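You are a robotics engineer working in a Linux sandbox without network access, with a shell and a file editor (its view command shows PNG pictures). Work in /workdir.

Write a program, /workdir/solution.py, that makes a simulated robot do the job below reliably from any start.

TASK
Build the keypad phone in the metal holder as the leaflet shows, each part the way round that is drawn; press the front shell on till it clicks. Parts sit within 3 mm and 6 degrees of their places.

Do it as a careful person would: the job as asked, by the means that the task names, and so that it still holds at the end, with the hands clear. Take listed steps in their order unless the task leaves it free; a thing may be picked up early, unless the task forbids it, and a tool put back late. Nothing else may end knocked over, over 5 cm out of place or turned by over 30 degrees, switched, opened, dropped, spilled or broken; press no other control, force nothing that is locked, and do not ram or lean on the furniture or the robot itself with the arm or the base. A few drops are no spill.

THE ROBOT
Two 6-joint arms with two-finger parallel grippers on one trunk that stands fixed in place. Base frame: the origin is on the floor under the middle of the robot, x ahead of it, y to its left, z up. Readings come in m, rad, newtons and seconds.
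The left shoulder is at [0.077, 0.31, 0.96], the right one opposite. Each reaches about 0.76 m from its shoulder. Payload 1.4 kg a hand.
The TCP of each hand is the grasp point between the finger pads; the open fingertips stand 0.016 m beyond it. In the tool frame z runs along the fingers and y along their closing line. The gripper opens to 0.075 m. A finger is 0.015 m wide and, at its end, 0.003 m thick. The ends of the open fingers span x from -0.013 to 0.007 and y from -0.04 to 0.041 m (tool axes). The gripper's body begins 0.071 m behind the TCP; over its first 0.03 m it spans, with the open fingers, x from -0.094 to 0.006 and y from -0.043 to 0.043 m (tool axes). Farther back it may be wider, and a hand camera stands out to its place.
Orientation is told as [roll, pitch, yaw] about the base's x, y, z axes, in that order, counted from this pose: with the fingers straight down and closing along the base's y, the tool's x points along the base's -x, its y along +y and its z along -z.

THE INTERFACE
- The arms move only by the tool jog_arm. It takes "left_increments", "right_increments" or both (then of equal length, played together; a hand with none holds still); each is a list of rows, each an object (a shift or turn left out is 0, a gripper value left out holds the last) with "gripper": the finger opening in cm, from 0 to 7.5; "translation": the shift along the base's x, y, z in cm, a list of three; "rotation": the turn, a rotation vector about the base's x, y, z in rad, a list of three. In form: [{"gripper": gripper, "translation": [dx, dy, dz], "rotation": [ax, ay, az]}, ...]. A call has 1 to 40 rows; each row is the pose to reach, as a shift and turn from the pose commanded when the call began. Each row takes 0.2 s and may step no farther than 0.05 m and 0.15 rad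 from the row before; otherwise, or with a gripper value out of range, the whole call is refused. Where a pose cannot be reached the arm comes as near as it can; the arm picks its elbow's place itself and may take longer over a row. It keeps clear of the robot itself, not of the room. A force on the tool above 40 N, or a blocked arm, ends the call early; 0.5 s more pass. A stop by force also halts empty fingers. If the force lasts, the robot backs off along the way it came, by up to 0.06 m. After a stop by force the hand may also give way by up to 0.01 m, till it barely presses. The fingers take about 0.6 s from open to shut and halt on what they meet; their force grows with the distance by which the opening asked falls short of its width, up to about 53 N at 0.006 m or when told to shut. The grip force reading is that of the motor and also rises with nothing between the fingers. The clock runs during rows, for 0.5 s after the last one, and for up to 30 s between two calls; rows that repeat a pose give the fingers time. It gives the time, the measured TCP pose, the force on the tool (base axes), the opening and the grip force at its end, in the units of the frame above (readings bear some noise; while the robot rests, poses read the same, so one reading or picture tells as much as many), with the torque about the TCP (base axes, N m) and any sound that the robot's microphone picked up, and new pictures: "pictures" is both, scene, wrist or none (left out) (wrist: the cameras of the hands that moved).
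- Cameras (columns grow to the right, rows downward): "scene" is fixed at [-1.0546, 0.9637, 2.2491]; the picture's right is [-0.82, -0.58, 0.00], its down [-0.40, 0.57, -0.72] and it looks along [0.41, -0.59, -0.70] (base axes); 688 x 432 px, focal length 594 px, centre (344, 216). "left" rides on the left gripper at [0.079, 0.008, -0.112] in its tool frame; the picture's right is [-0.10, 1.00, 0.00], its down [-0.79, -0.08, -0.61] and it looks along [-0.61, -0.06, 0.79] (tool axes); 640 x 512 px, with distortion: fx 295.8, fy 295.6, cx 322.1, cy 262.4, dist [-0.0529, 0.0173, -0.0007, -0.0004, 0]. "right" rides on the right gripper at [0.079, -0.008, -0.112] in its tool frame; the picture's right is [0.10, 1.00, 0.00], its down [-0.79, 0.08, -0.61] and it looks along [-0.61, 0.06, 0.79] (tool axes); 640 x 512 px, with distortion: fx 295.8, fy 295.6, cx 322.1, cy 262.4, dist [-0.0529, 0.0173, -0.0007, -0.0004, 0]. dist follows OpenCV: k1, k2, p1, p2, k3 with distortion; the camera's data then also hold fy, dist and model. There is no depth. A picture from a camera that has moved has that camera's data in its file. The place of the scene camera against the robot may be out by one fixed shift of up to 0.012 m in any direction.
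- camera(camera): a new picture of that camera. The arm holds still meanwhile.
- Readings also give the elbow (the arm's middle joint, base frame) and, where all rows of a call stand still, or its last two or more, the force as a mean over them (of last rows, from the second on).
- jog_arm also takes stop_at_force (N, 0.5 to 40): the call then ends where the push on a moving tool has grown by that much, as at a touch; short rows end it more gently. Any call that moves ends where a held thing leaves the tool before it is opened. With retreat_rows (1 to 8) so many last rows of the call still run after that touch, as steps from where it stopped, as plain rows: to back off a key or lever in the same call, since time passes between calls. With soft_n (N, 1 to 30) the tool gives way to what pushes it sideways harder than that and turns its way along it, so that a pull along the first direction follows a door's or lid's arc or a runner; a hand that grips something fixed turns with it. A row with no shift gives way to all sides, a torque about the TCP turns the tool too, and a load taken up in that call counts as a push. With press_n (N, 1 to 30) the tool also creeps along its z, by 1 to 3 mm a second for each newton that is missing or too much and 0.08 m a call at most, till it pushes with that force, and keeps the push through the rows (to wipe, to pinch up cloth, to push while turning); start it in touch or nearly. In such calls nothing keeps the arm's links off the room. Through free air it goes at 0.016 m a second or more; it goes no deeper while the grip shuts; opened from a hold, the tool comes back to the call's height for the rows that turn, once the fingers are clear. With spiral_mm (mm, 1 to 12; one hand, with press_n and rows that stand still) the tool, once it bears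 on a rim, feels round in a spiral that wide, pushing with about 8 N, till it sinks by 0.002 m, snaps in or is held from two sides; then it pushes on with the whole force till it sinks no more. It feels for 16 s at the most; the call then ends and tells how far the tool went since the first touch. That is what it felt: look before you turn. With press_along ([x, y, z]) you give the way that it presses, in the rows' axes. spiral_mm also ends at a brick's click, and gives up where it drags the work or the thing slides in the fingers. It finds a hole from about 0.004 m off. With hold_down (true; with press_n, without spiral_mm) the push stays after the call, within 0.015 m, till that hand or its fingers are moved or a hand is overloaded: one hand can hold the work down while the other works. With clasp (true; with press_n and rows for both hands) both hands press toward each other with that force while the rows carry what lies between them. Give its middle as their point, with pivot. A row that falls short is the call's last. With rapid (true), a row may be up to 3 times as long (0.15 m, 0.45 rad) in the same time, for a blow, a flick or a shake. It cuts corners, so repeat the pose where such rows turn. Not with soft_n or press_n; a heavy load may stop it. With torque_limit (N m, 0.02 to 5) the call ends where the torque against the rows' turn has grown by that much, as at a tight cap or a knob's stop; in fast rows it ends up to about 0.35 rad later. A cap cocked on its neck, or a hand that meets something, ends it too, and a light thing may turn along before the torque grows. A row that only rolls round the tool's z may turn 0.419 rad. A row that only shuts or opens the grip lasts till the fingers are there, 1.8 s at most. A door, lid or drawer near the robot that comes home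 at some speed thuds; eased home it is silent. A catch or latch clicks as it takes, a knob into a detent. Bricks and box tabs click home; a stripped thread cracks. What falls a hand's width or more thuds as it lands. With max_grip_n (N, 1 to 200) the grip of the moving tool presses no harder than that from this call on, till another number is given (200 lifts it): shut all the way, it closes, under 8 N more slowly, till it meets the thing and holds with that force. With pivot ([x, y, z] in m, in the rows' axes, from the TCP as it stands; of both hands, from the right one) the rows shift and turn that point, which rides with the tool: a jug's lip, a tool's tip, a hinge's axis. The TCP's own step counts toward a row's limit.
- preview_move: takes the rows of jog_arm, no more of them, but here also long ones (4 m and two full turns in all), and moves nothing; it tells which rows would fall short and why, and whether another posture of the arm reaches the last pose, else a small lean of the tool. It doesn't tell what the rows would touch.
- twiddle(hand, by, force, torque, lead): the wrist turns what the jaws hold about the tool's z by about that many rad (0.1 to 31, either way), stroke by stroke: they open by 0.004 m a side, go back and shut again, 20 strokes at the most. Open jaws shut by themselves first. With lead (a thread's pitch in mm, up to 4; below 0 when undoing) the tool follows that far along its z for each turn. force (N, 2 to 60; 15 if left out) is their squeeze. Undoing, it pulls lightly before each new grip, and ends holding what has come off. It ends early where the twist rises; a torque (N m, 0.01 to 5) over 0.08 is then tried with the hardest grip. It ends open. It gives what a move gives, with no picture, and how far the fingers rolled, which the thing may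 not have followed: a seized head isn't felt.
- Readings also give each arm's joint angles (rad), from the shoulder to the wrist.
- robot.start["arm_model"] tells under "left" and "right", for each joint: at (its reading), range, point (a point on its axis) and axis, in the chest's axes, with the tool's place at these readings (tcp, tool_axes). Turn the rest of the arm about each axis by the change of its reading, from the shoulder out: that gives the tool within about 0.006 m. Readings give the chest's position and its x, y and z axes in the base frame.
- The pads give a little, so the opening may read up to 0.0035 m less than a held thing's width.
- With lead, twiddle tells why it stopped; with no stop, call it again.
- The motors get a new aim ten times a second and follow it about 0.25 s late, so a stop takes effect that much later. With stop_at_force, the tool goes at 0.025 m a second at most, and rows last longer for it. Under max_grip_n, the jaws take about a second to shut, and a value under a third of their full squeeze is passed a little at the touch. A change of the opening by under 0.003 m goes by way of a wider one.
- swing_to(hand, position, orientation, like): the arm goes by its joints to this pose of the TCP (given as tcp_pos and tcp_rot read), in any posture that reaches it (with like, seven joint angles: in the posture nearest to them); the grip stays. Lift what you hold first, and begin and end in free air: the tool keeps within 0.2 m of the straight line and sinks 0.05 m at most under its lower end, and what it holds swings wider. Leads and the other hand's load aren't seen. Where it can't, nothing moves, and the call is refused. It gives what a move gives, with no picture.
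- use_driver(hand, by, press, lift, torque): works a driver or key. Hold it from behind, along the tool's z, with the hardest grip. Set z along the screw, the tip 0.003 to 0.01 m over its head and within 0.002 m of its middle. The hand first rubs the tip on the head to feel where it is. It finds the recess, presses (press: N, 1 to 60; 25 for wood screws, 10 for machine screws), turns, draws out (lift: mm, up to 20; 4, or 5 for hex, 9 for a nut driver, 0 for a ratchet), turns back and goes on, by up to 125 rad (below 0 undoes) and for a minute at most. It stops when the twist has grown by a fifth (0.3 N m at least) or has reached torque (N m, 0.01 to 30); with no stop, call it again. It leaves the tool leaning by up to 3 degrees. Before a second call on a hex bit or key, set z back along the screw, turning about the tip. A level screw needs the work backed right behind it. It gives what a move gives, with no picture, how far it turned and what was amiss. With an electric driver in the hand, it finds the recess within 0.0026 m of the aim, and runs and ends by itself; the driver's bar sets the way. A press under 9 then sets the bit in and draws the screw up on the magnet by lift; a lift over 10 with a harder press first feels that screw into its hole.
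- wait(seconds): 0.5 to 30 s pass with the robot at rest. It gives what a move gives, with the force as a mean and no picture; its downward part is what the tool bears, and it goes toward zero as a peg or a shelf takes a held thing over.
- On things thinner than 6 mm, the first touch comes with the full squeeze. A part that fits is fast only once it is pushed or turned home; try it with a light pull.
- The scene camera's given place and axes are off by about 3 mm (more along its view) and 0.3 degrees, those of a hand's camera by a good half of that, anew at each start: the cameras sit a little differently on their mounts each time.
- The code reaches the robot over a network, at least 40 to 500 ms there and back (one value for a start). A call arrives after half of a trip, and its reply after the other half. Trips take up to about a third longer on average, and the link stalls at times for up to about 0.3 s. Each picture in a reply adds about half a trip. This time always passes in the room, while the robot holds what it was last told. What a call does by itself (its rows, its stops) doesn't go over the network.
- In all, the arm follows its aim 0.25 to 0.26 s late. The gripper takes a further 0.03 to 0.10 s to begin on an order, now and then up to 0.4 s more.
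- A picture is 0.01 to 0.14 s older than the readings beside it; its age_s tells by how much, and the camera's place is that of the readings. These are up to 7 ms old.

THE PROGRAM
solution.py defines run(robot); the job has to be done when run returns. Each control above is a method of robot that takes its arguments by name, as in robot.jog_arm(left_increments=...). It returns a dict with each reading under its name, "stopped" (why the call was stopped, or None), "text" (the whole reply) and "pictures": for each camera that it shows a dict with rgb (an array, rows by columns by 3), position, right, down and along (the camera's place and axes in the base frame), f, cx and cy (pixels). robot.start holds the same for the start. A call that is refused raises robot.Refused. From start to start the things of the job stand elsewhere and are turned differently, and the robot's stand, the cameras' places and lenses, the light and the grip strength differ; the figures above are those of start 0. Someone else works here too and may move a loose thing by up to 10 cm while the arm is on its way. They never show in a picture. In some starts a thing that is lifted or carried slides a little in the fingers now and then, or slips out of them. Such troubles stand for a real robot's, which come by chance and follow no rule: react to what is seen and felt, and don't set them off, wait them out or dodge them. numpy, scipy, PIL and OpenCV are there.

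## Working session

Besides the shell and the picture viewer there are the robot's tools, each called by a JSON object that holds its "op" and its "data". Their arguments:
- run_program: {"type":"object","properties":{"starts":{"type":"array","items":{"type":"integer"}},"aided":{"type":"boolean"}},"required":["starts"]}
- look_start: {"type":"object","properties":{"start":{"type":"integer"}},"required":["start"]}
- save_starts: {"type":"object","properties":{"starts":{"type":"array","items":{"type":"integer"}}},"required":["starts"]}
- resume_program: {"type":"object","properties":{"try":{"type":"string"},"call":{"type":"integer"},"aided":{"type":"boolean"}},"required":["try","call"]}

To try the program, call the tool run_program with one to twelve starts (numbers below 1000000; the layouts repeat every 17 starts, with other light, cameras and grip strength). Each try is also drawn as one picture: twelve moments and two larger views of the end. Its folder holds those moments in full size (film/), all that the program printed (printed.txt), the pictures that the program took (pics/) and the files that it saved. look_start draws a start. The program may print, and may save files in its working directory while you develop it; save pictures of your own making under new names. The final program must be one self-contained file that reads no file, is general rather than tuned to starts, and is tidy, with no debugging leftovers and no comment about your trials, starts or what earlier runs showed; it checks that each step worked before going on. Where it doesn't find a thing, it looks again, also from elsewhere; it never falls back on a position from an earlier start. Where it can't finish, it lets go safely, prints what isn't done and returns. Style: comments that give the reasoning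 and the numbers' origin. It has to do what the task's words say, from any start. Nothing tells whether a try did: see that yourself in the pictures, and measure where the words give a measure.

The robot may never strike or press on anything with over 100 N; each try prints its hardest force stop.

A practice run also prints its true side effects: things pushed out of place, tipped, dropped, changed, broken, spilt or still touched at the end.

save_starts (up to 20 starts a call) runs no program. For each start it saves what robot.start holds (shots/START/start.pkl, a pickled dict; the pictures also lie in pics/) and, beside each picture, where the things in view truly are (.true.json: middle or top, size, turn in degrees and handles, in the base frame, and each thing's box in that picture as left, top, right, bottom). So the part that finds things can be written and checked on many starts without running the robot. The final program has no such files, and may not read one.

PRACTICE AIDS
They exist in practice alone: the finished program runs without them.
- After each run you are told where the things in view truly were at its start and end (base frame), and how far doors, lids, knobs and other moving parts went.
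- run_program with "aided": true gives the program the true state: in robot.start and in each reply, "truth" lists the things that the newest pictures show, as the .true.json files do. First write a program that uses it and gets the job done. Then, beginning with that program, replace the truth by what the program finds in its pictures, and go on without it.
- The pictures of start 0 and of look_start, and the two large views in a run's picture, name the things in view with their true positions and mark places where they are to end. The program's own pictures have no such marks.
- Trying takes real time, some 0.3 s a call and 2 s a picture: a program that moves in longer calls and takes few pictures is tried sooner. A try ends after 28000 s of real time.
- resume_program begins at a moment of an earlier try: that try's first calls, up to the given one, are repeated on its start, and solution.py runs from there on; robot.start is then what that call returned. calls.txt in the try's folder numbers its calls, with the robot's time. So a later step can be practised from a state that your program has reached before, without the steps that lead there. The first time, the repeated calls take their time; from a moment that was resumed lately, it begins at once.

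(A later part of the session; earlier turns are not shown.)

{"op": "run_program", "data": {"starts": [119,120,104,106,108,132]}}

```text
start 119: the program ran to its end; ended at 958 s after 296 calls; force stops 0; side effects: none; picture: runs/040_start119/film.png
truly, at the start (base frame, m): rear shell middle [0.523, 0.0, 0.758], turned 159.0 degrees; small battery middle [0.386, 0.19, 0.755], turned 89.0 degrees; loudspeaker middle [0.466, 0.189, 0.755], turned -1.0 degrees; rear camera middle [0.521, 0.188, 0.755], turned -91.0 degrees; vibration motor middle [0.576, 0.187, 0.755], turned -91.0 degrees; torch module middle [0.535, 0.103, 0.755], turned -1.0 degrees; main board middle [0.483, -0.125, 0.754], turned -92.0 degrees; display module middle [0.459, -0.219, 0.754], turned 88.0 degrees; keypad middle [0.614, -0.225, 0.756], turned -92.0 degrees; front shell middle [0.638, -0.134, 0.75], turned -92.0 degrees; brown mailer left front ear middle [0.376, -0.555, 0.741], turned to -0.0 degrees (shut 90.0, open 0.0); brown mailer left inner wall middle [0.455, -0.481, 0.741], turned to -0.0 degrees (shut 90.0, open 0.0); brown mailer left wall top middle [0.455, -0.512, 0.741], turned to -0.0 degrees (shut 90.0, open 0.0); mended phone middle [0.455, -0.36, 0.748], turned -86.0 degrees; brown mailer left outer wall middle [0.455, -0.545, 0.741], turned to -0.0 degrees (shut 90.0, open 0.0); brown mailer front wall middle [0.375, -0.665, 0.741], turned to 0.0 degrees (shut 90.0, open 0.0)
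truly, at the end (base frame, m): rear shell middle [0.505, -0.02, 0.756], turned -90.0 degrees; small battery middle [0.482, -0.02, 0.755], turned -90.0 degrees; loudspeaker middle [0.52, -0.02, 0.755], turned 90.0 degrees; rear camera middle [0.537, -0.01, 0.755], turned -90.0 degrees; vibration motor middle [0.538, -0.029, 0.755], turned -90.0 degrees; torch module middle [0.554, -0.02, 0.755], turned 90.0 degrees; main board middle [0.506, -0.019, 0.761], turned -90.0 degrees; display module middle [0.526, -0.019, 0.762], turned -90.0 degrees; earpiece middle [0.555, -0.019, 0.762], turned -90.0 degrees; keypad middle [0.476, -0.019, 0.764], turned -90.0 degrees; front shell middle [0.505, -0.02, 0.761], turned -90.0 degrees; brown mailer left front ear middle [0.376, -0.555, 0.741], turned to -0.0 degrees (shut 90.0, open 0.0); mended phone middle [0.455, -0.36, 0.748], turned -86.0 degrees; brown mailer left inner wall middle [0.455, -0.481, 0.741], turned to -0.0 degrees (shut 90.0, open 0.0); brown mailer left outer wall middle [0.455, -0.545, 0.741], turned to -0.0 degrees (shut 90.0, open 0.0); brown mailer front wall middle [0.375, -0.665, 0.741], turned to 0.0 degrees (shut 90.0, open 0.0)
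truly, parts that move: brown mailer left front ear turns from 90 (shut) to 0 (open) degrees: -0 at the start, -0 to -0 on the way, -0 at the end; brown mailer left inner wall turns from 90 (shut) to 0 (open) degrees: -0 at the start, -0 to -0 on the way, -0 at the end; brown mailer left wall top turns from 90 (shut) to 0 (open) degrees: -0 at the start, -0 to -0 on the way, -0 at the end; brown mailer left outer wall turns from 90 (shut) to 0 (open) degrees: -0 at the start, -0 to -0 on the way, -0 at the end; brown mailer front wall turns from 90 (shut) to 0 (open) degrees: 0 at the start, 0 to 0 on the way, 0 at the end; brown mailer left back ear turns from 90 (shut) to 0 (open) degrees: 0 at the start, 0 to 0 on the way, 0 at the end
The phone is built, and its front shell has clicked on.
real seconds 1153

start 120: the program ran to its end; ended at 1257 s after 463 calls; force stops 0; side effects: none; picture: runs/040_start120/film.png
truly, at the start (base frame, m): rear shell middle [0.515, 0.049, 0.76], turned 103.0 degrees; small battery middle [0.421, 0.293, 0.755], turned 90.0 degrees; vibration motor middle [0.611, 0.292, 0.755], turned -90.0 degrees; torch module middle [0.571, 0.207, 0.755], turned 0.0 degrees; main board middle [0.421, -0.042, 0.754], turned -94.0 degrees; display module middle [0.394, -0.136, 0.754], turned 86.0 degrees; earpiece middle [0.469, -0.141, 0.754], turned -94.0 degrees; keypad middle [0.549, -0.147, 0.756], turned -94.0 degrees; front shell middle [0.575, -0.056, 0.75], turned -94.0 degrees; brown mailer left front ear middle [0.376, -0.455, 0.741], turned to -0.0 degrees (shut 90.0, open 0.0); brown mailer front wall middle [0.375, -0.565, 0.741], turned to 0.0 degrees (shut 90.0, open 0.0); brown mailer left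 outer wall middle [0.455, -0.445, 0.741], turned to -0.0 degrees (shut 90.0, open 0.0); brown mailer left wall top middle [0.455, -0.413, 0.741], turned to -0.0 degrees (shut 90.0, open 0.0); brown mailer left inner wall middle [0.455, -0.381, 0.741], turned to -0.0 degrees (shut 90.0, open 0.0); brown mailer middle [0.455, -0.565, 0.741], turned -90.0 degrees; mended phone middle [0.455, -0.26, 0.748], turned -86.0 degrees
truly, at the end (base frame, m): rear shell middle [0.505, 0.08, 0.756], turned -90.0 degrees; main board middle [0.506, 0.08, 0.761], turned -90.0 degrees; display module middle [0.525, 0.08, 0.762], turned -90.0 degrees; keypad middle [0.477, 0.08, 0.764], turned -90.0 degrees; front shell middle [0.505, 0.08, 0.761], turned -90.0 degrees; brown mailer left front ear middle [0.376, -0.455, 0.741], turned to -0.0 degrees (shut 90.0, open 0.0); brown mailer front wall middle [0.375, -0.565, 0.741], turned to 0.0 degrees (shut 90.0, open 0.0); brown mailer left wall top middle [0.455, -0.413, 0.741], turned to -0.0 degrees (shut 90.0, open 0.0); brown mailer left outer wall middle [0.455, -0.445, 0.741], turned to -0.0 degrees (shut 90.0, open 0.0); brown mailer left inner wall middle [0.455, -0.381, 0.741], turned to -0.0 degrees (shut 90.0, open 0.0); brown mailer middle [0.455, -0.565, 0.741], turned -90.0 degrees; mended phone middle [0.455, -0.26, 0.748], turned -86.0 degrees; brown mailer left back ear middle [0.534, -0.455, 0.741], turned to 0.0 degrees (shut 90.0, open 0.0); brown mailer right front ear middle [0.376, -0.675, 0.741], turned to -0.0 degrees (shut 90.0, open 0.0); brown mailer back wall middle [0.536, -0.565, 0.741], turned to -0.0 degrees (shut 90.0, open 0.0); parts rest middle [0.511, 0.248, 0.746], turned -90.0 degrees
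truly, parts that move: brown mailer left front ear turns from 90 (shut) to 0 (open) degrees: -0 at the start, -0 to -0 on the way, -0 at the end; brown mailer front wall turns from 90 (shut) to 0 (open) degrees: 0 at the start, 0 to 0 on the way, 0 at the end; brown mailer left outer wall turns from 90 (shut) to 0 (open) degrees: -0 at the start, -0 to -0 on the way, -0 at the end; brown mailer left wall top turns from 90 (shut) to 0 (open) degrees: -0 at the start, -0 to -0 on the way, -0 at the end; brown mailer left inner wall turns from 90 (shut) to 0 (open) degrees: -0 at the start, -0 to -0 on the way, -0 at the end; brown mailer left back ear turns from 90 (shut) to 0 (open) degrees: 0 at the start, 0 to 0 on the way, 0 at the end; brown mailer right front ear turns from 90 (shut) to 0 (open) degrees: -0 at the start, -0 to -0 on the way, -0 at the end; brown mailer left lid wing turns from 90 (shut) to 0 (open) degrees: 0 at the start, 0 to 0 on the way, 0 at the end
Trying again: the left arm cannot reach.
Trying again: the rear shell has slid in the fingers.
The phone is built, and its front shell has clicked on.
real seconds 1511

start 104: the program ran to its end; ended at 780 s after 273 calls; force stops 0; side effects: none; picture: runs/040_start104/film.png
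truly, at the start (base frame, m): rear shell middle [0.445, -0.077, 0.759], turned -68.0 degrees; small battery middle [0.322, 0.137, 0.755], turned 85.0 degrees; loudspeaker middle [0.401, 0.131, 0.755], turned -5.0 degrees; rear camera middle [0.456, 0.126, 0.755], turned -95.0 degrees; vibration motor middle [0.511, 0.122, 0.755], turned -95.0 degrees; torch module middle [0.464, 0.04, 0.755], turned -5.0 degrees; main board middle [0.335, -0.215, 0.754], turned -88.0 degrees; display module middle [0.319, -0.31, 0.754], turned 92.0 degrees; earpiece middle [0.394, -0.307, 0.754], turned -88.0 degrees; keypad middle [0.474, -0.304, 0.756], turned -88.0 degrees; front shell middle [0.49, -0.211, 0.75], turned -88.0 degrees; parts rest middle [0.408, 0.085, 0.746], turned -95.0 degrees; parts rest middle [0.417, -0.261, 0.746], turned -88.0 degrees; mended phone middle [0.355, -0.41, 0.748], turned -86.0 degrees; boxed charger middle [0.495, -0.41, 0.749], turned -95.0 degrees; brown mailer left inner wall middle [0.355, -0.531, 0.741], turned to -0.0 degrees (shut 90.0, open 0.0)
truly, at the end (base frame, m): rear shell middle [0.405, -0.07, 0.756], turned -90.0 degrees; small battery middle [0.382, -0.071, 0.755], turned -90.0 degrees; loudspeaker middle [0.42, -0.07, 0.755], turned 90.0 degrees; rear camera middle [0.438, -0.061, 0.755], turned -90.0 degrees; vibration motor middle [0.438, -0.08, 0.755], turned -90.0 degrees; torch module middle [0.454, -0.07, 0.755], turned -90.0 degrees; main board middle [0.406, -0.07, 0.761], turned -90.0 degrees; display module middle [0.426, -0.07, 0.762], turned -90.0 degrees; earpiece middle [0.455, -0.07, 0.762], turned -90.0 degrees; keypad middle [0.376, -0.07, 0.764], turned -90.0 degrees; front shell middle [0.405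, -0.07, 0.761], turned -90.0 degrees; mended phone middle [0.355, -0.41, 0.748], turned -86.0 degrees; brown mailer left inner wall middle [0.355, -0.531, 0.741], turned to -0.0 degrees (shut 90.0, open 0.0); brown mailer left wall top middle [0.355, -0.563, 0.741], turned to -0.0 degrees (shut 90.0, open 0.0); brown mailer left front ear middle [0.276, -0.605, 0.741], turned to -0.0 degrees (shut 90.0, open 0.0); brown mailer left outer wall middle [0.355, -0.595, 0.741], turned to -0.0 degrees (shut 90.0, open 0.0)
truly, parts that move: brown mailer left inner wall turns from 90 (shut) to 0 (open) degrees: -0 at the start, -0 to -0 on the way, -0 at the end; brown mailer left wall top turns from 90 (shut) to 0 (open) degrees: -0 at the start, -0 to -0 on the way, -0 at the end; brown mailer left front ear turns from 90 (shut) to 0 (open) degrees: -0 at the start, -0 to -0 on the way, -0 at the end; brown mailer left outer wall turns from 90 (shut) to 0 (open) degrees: -0 at the start, -0 to -0 on the way, -0 at the end
The phone is built, and its front shell has clicked on.
real seconds 972

start 106: the program ran to its end; ended at 898 s after 318 calls; force stops 0; side effects: none; picture: runs/040_start106/film.png
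truly, at the start (base frame, m): rear shell middle [0.429, -0.018, 0.755], turned 91.0 degrees; small battery middle [0.282, 0.238, 0.755], turned 87.0 degrees; loudspeaker middle [0.361, 0.234, 0.755], turned -3.0 degrees; rear camera middle [0.416, 0.232, 0.755], turned -93.0 degrees; vibration motor middle [0.471, 0.23, 0.755], turned -93.0 degrees; torch module middle [0.428, 0.146, 0.755], turned -3.0 degrees; main board middle [0.354, -0.104, 0.754], turned -97.0 degrees; display module middle [0.322, -0.195, 0.754], turned 83.0 degrees; earpiece middle [0.396, -0.205, 0.754], turned -97.0 degrees; keypad middle [0.476, -0.215, 0.756], turned -97.0 degrees; front shell middle [0.507, -0.126, 0.75], turned -97.0 degrees; parts rest middle [0.369, 0.189, 0.746], turned -93.0 degrees; parts rest middle [0.427, -0.163, 0.746], turned -97.0 degrees; mended phone middle [0.355, -0.31, 0.748], turned -86.0 degrees; boxed charger middle [0.495, -0.31, 0.749], turned -95.0 degrees; brown mailer left inner wall middle [0.355, -0.431, 0.741], turned to -0.0 degrees (shut 90.0, open 0.0)
truly, at the end (base frame, m): rear shell middle [0.405, 0.03, 0.756], turned -90.0 degrees; small battery middle [0.382, 0.03, 0.755], turned -90.0 degrees; loudspeaker middle [0.42, 0.03, 0.755], turned 90.0 degrees; rear camera middle [0.438, 0.04, 0.755], turned -91.0 degrees; vibration motor middle [0.438, 0.021, 0.755], turned -92.0 degrees; torch module middle [0.454, 0.03, 0.755], turned 90.0 degrees; main board middle [0.406, 0.031, 0.761], turned -90.0 degrees; display module middle [0.426, 0.03, 0.762], turned -90.0 degrees; keypad middle [0.376, 0.031, 0.764], turned -90.0 degrees; front shell middle [0.405, 0.03, 0.761], turned -90.0 degrees; brown mailer left front ear middle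 [0.276, -0.505, 0.741], turned to -0.0 degrees (shut 90.0, open 0.0); brown mailer left inner wall middle [0.355, -0.431, 0.741], turned to -0.0 degrees (shut 90.0, open 0.0); brown mailer left wall top middle [0.355, -0.463, 0.741], turned to -0.0 degrees (shut 90.0, open 0.0); brown mailer left outer wall middle [0.355, -0.495, 0.741], turned to -0.0 degrees (shut 90.0, open 0.0); mended phone middle [0.355, -0.31, 0.748], turned -86.0 degrees; brown mailer left back ear middle [0.434, -0.505, 0.741], turned to 0.0 degrees (shut 90.0, open 0.0)
truly, parts that move: brown mailer left inner wall turns from 90 (shut) to 0 (open) degrees: -0 at the start, -0 to -0 on the way, -0 at the end; brown mailer left wall top turns from 90 (shut) to 0 (open) degrees: -0 at the start, -0 to -0 on the way, -0 at the end; brown mailer left outer wall turns from 90 (shut) to 0 (open) degrees: -0 at the start, -0 to -0 on the way, -0 at the end; brown mailer left back ear turns from 90 (shut) to 0 (open) degrees: 0 at the start, 0 to 0 on the way, 0 at the end; brown mailer front wall turns from 90 (shut) to 0 (open) degrees: 0 at the start, 0 to 0 on the way, 0 at the end; brown mailer back wall turns from 90 (shut) to 0 (open) degrees: -0 at the start, -0 to -0 on the way, -0 at the end; brown mailer left front ear turns from 90 (shut) to 0 (open) degrees: -0 at the start, -0 to -0 on the way, -0 at the end; brown mailer left lid wing turns from 90 (shut) to 0 (open) degrees: 0 at the start, 0 to 0 on the way, 0 at the end
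Trying again: the battery is not where it was.
The phone is built, and its front shell has clicked on.
real seconds 1139

start 108: the program ran to its end; ended at 855 s after 295 calls; force stops 0; side effects: none; picture: runs/040_start108/film.png
truly, at the start (base frame, m): rear shell middle [0.33, 0.092, 0.758], turned -75.0 degrees; small battery middle [0.315, 0.29, 0.755], turned 90.0 degrees; loudspeaker middle [0.395, 0.29, 0.755], turned 0.0 degrees; rear camera middle [0.45, 0.29, 0.755], turned -90.0 degrees; vibration motor middle [0.505, 0.29, 0.755], turned -90.0 degrees; torch module middle [0.465, 0.205, 0.755], turned 0.0 degrees; main board middle [0.326, -0.044, 0.754], turned -97.0 degrees; display module middle [0.295, -0.136, 0.754], turned 83.0 degrees; earpiece middle [0.369, -0.145, 0.754], turned -97.0 degrees; keypad middle [0.449, -0.155, 0.756], turned -97.0 degrees; front shell middle [0.484, -0.043, 0.75], turned 62.0 degrees; parts rest middle [0.4, -0.103, 0.746], turned -97.0 degrees; mended phone middle [0.355, -0.26, 0.748], turned -86.0 degrees; parts rest middle [0.405, 0.245, 0.746], turned -90.0 degrees; boxed charger middle [0.495, -0.26, 0.749], turned -95.0 degrees; brown mailer left inner wall middle [0.355, -0.381, 0.741], turned to -0.0 degrees (shut 90.0, open 0.0)
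truly, at the end (base frame, m): display module middle [0.426, 0.08, 0.762], turned -90.0 degrees; keypad middle [0.376, 0.08, 0.764], turned -90.0 degrees; front shell middle [0.405, 0.08, 0.761], turned -90.0 degrees; brown mailer left front ear middle [0.276, -0.455, 0.741], turned to -0.0 degrees (shut 90.0, open 0.0); brown mailer left wall top middle [0.355, -0.412, 0.741], turned to -0.0 degrees (shut 90.0, open 0.0); brown mailer left outer wall middle [0.355, -0.445, 0.741], turned to -0.0 degrees (shut 90.0, open 0.0); brown mailer left inner wall middle [0.355, -0.381, 0.741], turned to -0.0 degrees (shut 90.0, open 0.0); brown mailer front wall middle [0.275, -0.565, 0.741], turned to 0.0 degrees (shut 90.0, open 0.0); brown mailer left back ear middle [0.434, -0.455, 0.741], turned to 0.0 degrees (shut 90.0, open 0.0); brown mailer middle [0.355, -0.565, 0.741], turned -90.0 degrees; mended phone middle [0.355, -0.26, 0.748], turned -86.0 degrees; brown mailer back wall middle [0.436, -0.565, 0.741], turned to -0.0 degrees (shut 90.0, open 0.0); parts rest middle [0.405, 0.245, 0.746], turned -90.0 degrees; brown mailer left lid wing middle [0.515, -0.464, 0.741], turned to 0.0 degrees (shut 90.0, open 0.0); brown mailer right front ear middle [0.276, -0.675, 0.741], turned to -0.0 degrees (shut 90.0, open 0.0); boxed charger middle [0.495, -0.26, 0.749], turned -95.0 degrees
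truly, parts that move: brown mailer left inner wall turns from 90 (shut) to 0 (open) degrees: -0 at the start, -0 to -0 on the way, -0 at the end; brown mailer left front ear turns from 90 (shut) to 0 (open) degrees: -0 at the start, -0 to -0 on the way, -0 at the end; brown mailer left wall top turns from 90 (shut) to 0 (open) degrees: -0 at the start, -0 to -0 on the way, -0 at the end; brown mailer left outer wall turns from 90 (shut) to 0 (open) degrees: -0 at the start, -0 to -0 on the way, -0 at the end; brown mailer front wall turns from 90 (shut) to 0 (open) degrees: 0 at the start, 0 to 0 on the way, 0 at the end; brown mailer left back ear turns from 90 (shut) to 0 (open) degrees: 0 at the start, 0 to 0 on the way, 0 at the end; brown mailer back wall turns from 90 (shut) to 0 (open) degrees: -0 at the start, -0 to -0 on the way, -0 at the end; brown mailer left lid wing turns from 90 (shut) to 0 (open) degrees: 0 at the start, 0 to 0 on the way, 0 at the end
The phone is built, and its front shell has clicked on.
real seconds 1073

start 132: the program ran to its end; ended at 1105 s after 627 calls; force stops 0; side effects: none; picture: runs/040_start132/film.png
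truly, at the start (base frame, m): rear shell middle [0.271, 0.03, 0.757], turned -108.0 degrees; small battery middle [0.265, 0.24, 0.755], turned 90.0 degrees; loudspeaker middle [0.345, 0.24, 0.755], turned 0.0 degrees; rear camera middle [0.4, 0.24, 0.755], turned -90.0 degrees; vibration motor middle [0.455, 0.24, 0.755], turned -90.0 degrees; torch module middle [0.415, 0.155, 0.755], turned 0.0 degrees; main board middle [0.25, -0.12, 0.754], turned -92.0 degrees; display module middle [0.227, -0.215, 0.754], turned 88.0 degrees; earpiece middle [0.302, -0.217, 0.754], turned -92.0 degrees; keypad middle [0.382, -0.22, 0.756], turned -92.0 degrees; front shell middle [0.399, -0.102, 0.75], turned -98.0 degrees; parts rest middle [0.329, -0.173, 0.746], turned -92.0 degrees; mended phone middle [0.305, -0.31, 0.748], turned -86.0 degrees; boxed charger middle [0.445, -0.31, 0.749], turned -95.0 degrees; parts rest middle [0.355, 0.195, 0.746], turned -90.0 degrees; leaflet middle [0.664, -0.068, 0.873], turned -88.0 degrees
truly, at the end (base frame, m): rear shell middle [0.355, 0.03, 0.756], turned -90.0 degrees; main board middle [0.355, 0.03, 0.761], turned -90.0 degrees; display module middle [0.376, 0.03, 0.762], turned -90.0 degrees; earpiece middle [0.405, 0.031, 0.762], turned -90.0 degrees; keypad middle [0.326, 0.031, 0.764], turned -90.0 degrees; front shell middle [0.355, 0.03, 0.761], turned -90.0 degrees; brown mailer left inner wall middle [0.305, -0.431, 0.741], turned to -0.0 degrees (shut 90.0, open 0.0); brown mailer left wall top middle [0.305, -0.463, 0.741], turned to -0.0 degrees (shut 90.0, open 0.0); brown mailer left outer wall middle [0.305, -0.495, 0.741], turned to -0.0 degrees (shut 90.0, open 0.0); brown mailer left front ear middle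 [0.226, -0.505, 0.741], turned to -0.0 degrees (shut 90.0, open 0.0); mended phone middle [0.305, -0.31, 0.748], turned -86.0 degrees; brown mailer left back ear middle [0.384, -0.505, 0.741], turned to 0.0 degrees (shut 90.0, open 0.0); brown mailer middle [0.305, -0.615, 0.741], turned -90.0 degrees; brown mailer front wall middle [0.225, -0.615, 0.741], turned to 0.0 degrees (shut 90.0, open 0.0); boxed charger middle [0.445, -0.31, 0.749], turned -95.0 degrees; brown mailer left lid wing middle [0.465, -0.514, 0.741], turned to 0.0 degrees (shut 90.0, open 0.0)
truly, parts that move: brown mailer left inner wall turns from 90 (shut) to 0 (open) degrees: -0 at the start, -0 to -0 on the way, -0 at the end; brown mailer left wall top turns from 90 (shut) to 0 (open) degrees: -0 at the start, -0 to -0 on the way, -0 at the end; brown mailer left outer wall turns from 90 (shut) to 0 (open) degrees: -0 at the start, -0 to -0 on the way, -0 at the end; brown mailer left front ear turns from 90 (shut) to 0 (open) degrees: -0 at the start, -0 to -0 on the way, -0 at the end; brown mailer left back ear turns from 90 (shut) to 0 (open) degrees: 0 at the start, 0 to 0 on the way, 0 at the end; brown mailer front wall turns from 90 (shut) to 0 (open) degrees: 0 at the start, 0 to 0 on the way, 0 at the end; brown mailer left lid wing turns from 90 (shut) to 0 (open) degrees: 0 at the start, 0 to 0 on the way, 0 at the end
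Trying again: the earpiece sits too deep in the fingers.
Trying again: the display is not where it was.
Trying again: the display is not where it was.
Trying again: the display is not where it was.
The phone is built, and its front shell has clicked on.
real seconds 1314
```

```bash
cd /workdir; ls; wc -l src/*.py solution.py; cat dev/mk.sh; ls runs | tail -5
```

```text
dev
pics
runs
shots
solution.py
src
start0
   116 src/a_geometry.py
   238 src/b_shapes.py
   241 src/c_vision.py
   325 src/d_arm.py
   256 src/e_world.py
   172 src/f_plan.py
   576 src/g_job.py
  1986 solution.py
  3910 total
#!/bin/bash
# main.py: the clean program; solution.py: the same with debug lines and the recorder
# mk.sh [final | RUN PART [extra.py]]
cd /workdir; cat src/*.py dev/addon.py > dev/dbg.py; cat src/*.py | grep -v '#D$' > dev/main.py
if [ "$1" = final ]; then cp dev/main.py solution.py
elif [ -n "$1" ]; then f=$(ls /workdir/runs/$1*/cp_$2.pkl); sed "s#^RESUME = None#RESUME = '$f'#" dev/dbg.py > solution.py; grep "^CP $(echo $2 | tr _ ' ')" $(dirname $f)/notes.txt; [ -n "$3" ] && cat dev/$3 >> solution.py
else cp dev/dbg.py solution.py; fi
python -c "import ast;ast.parse(open('solution.py').read());ast.parse(open('dev/main.py').read())"
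040_start106
040_start108
040_start119
040_start120
040_start132
```

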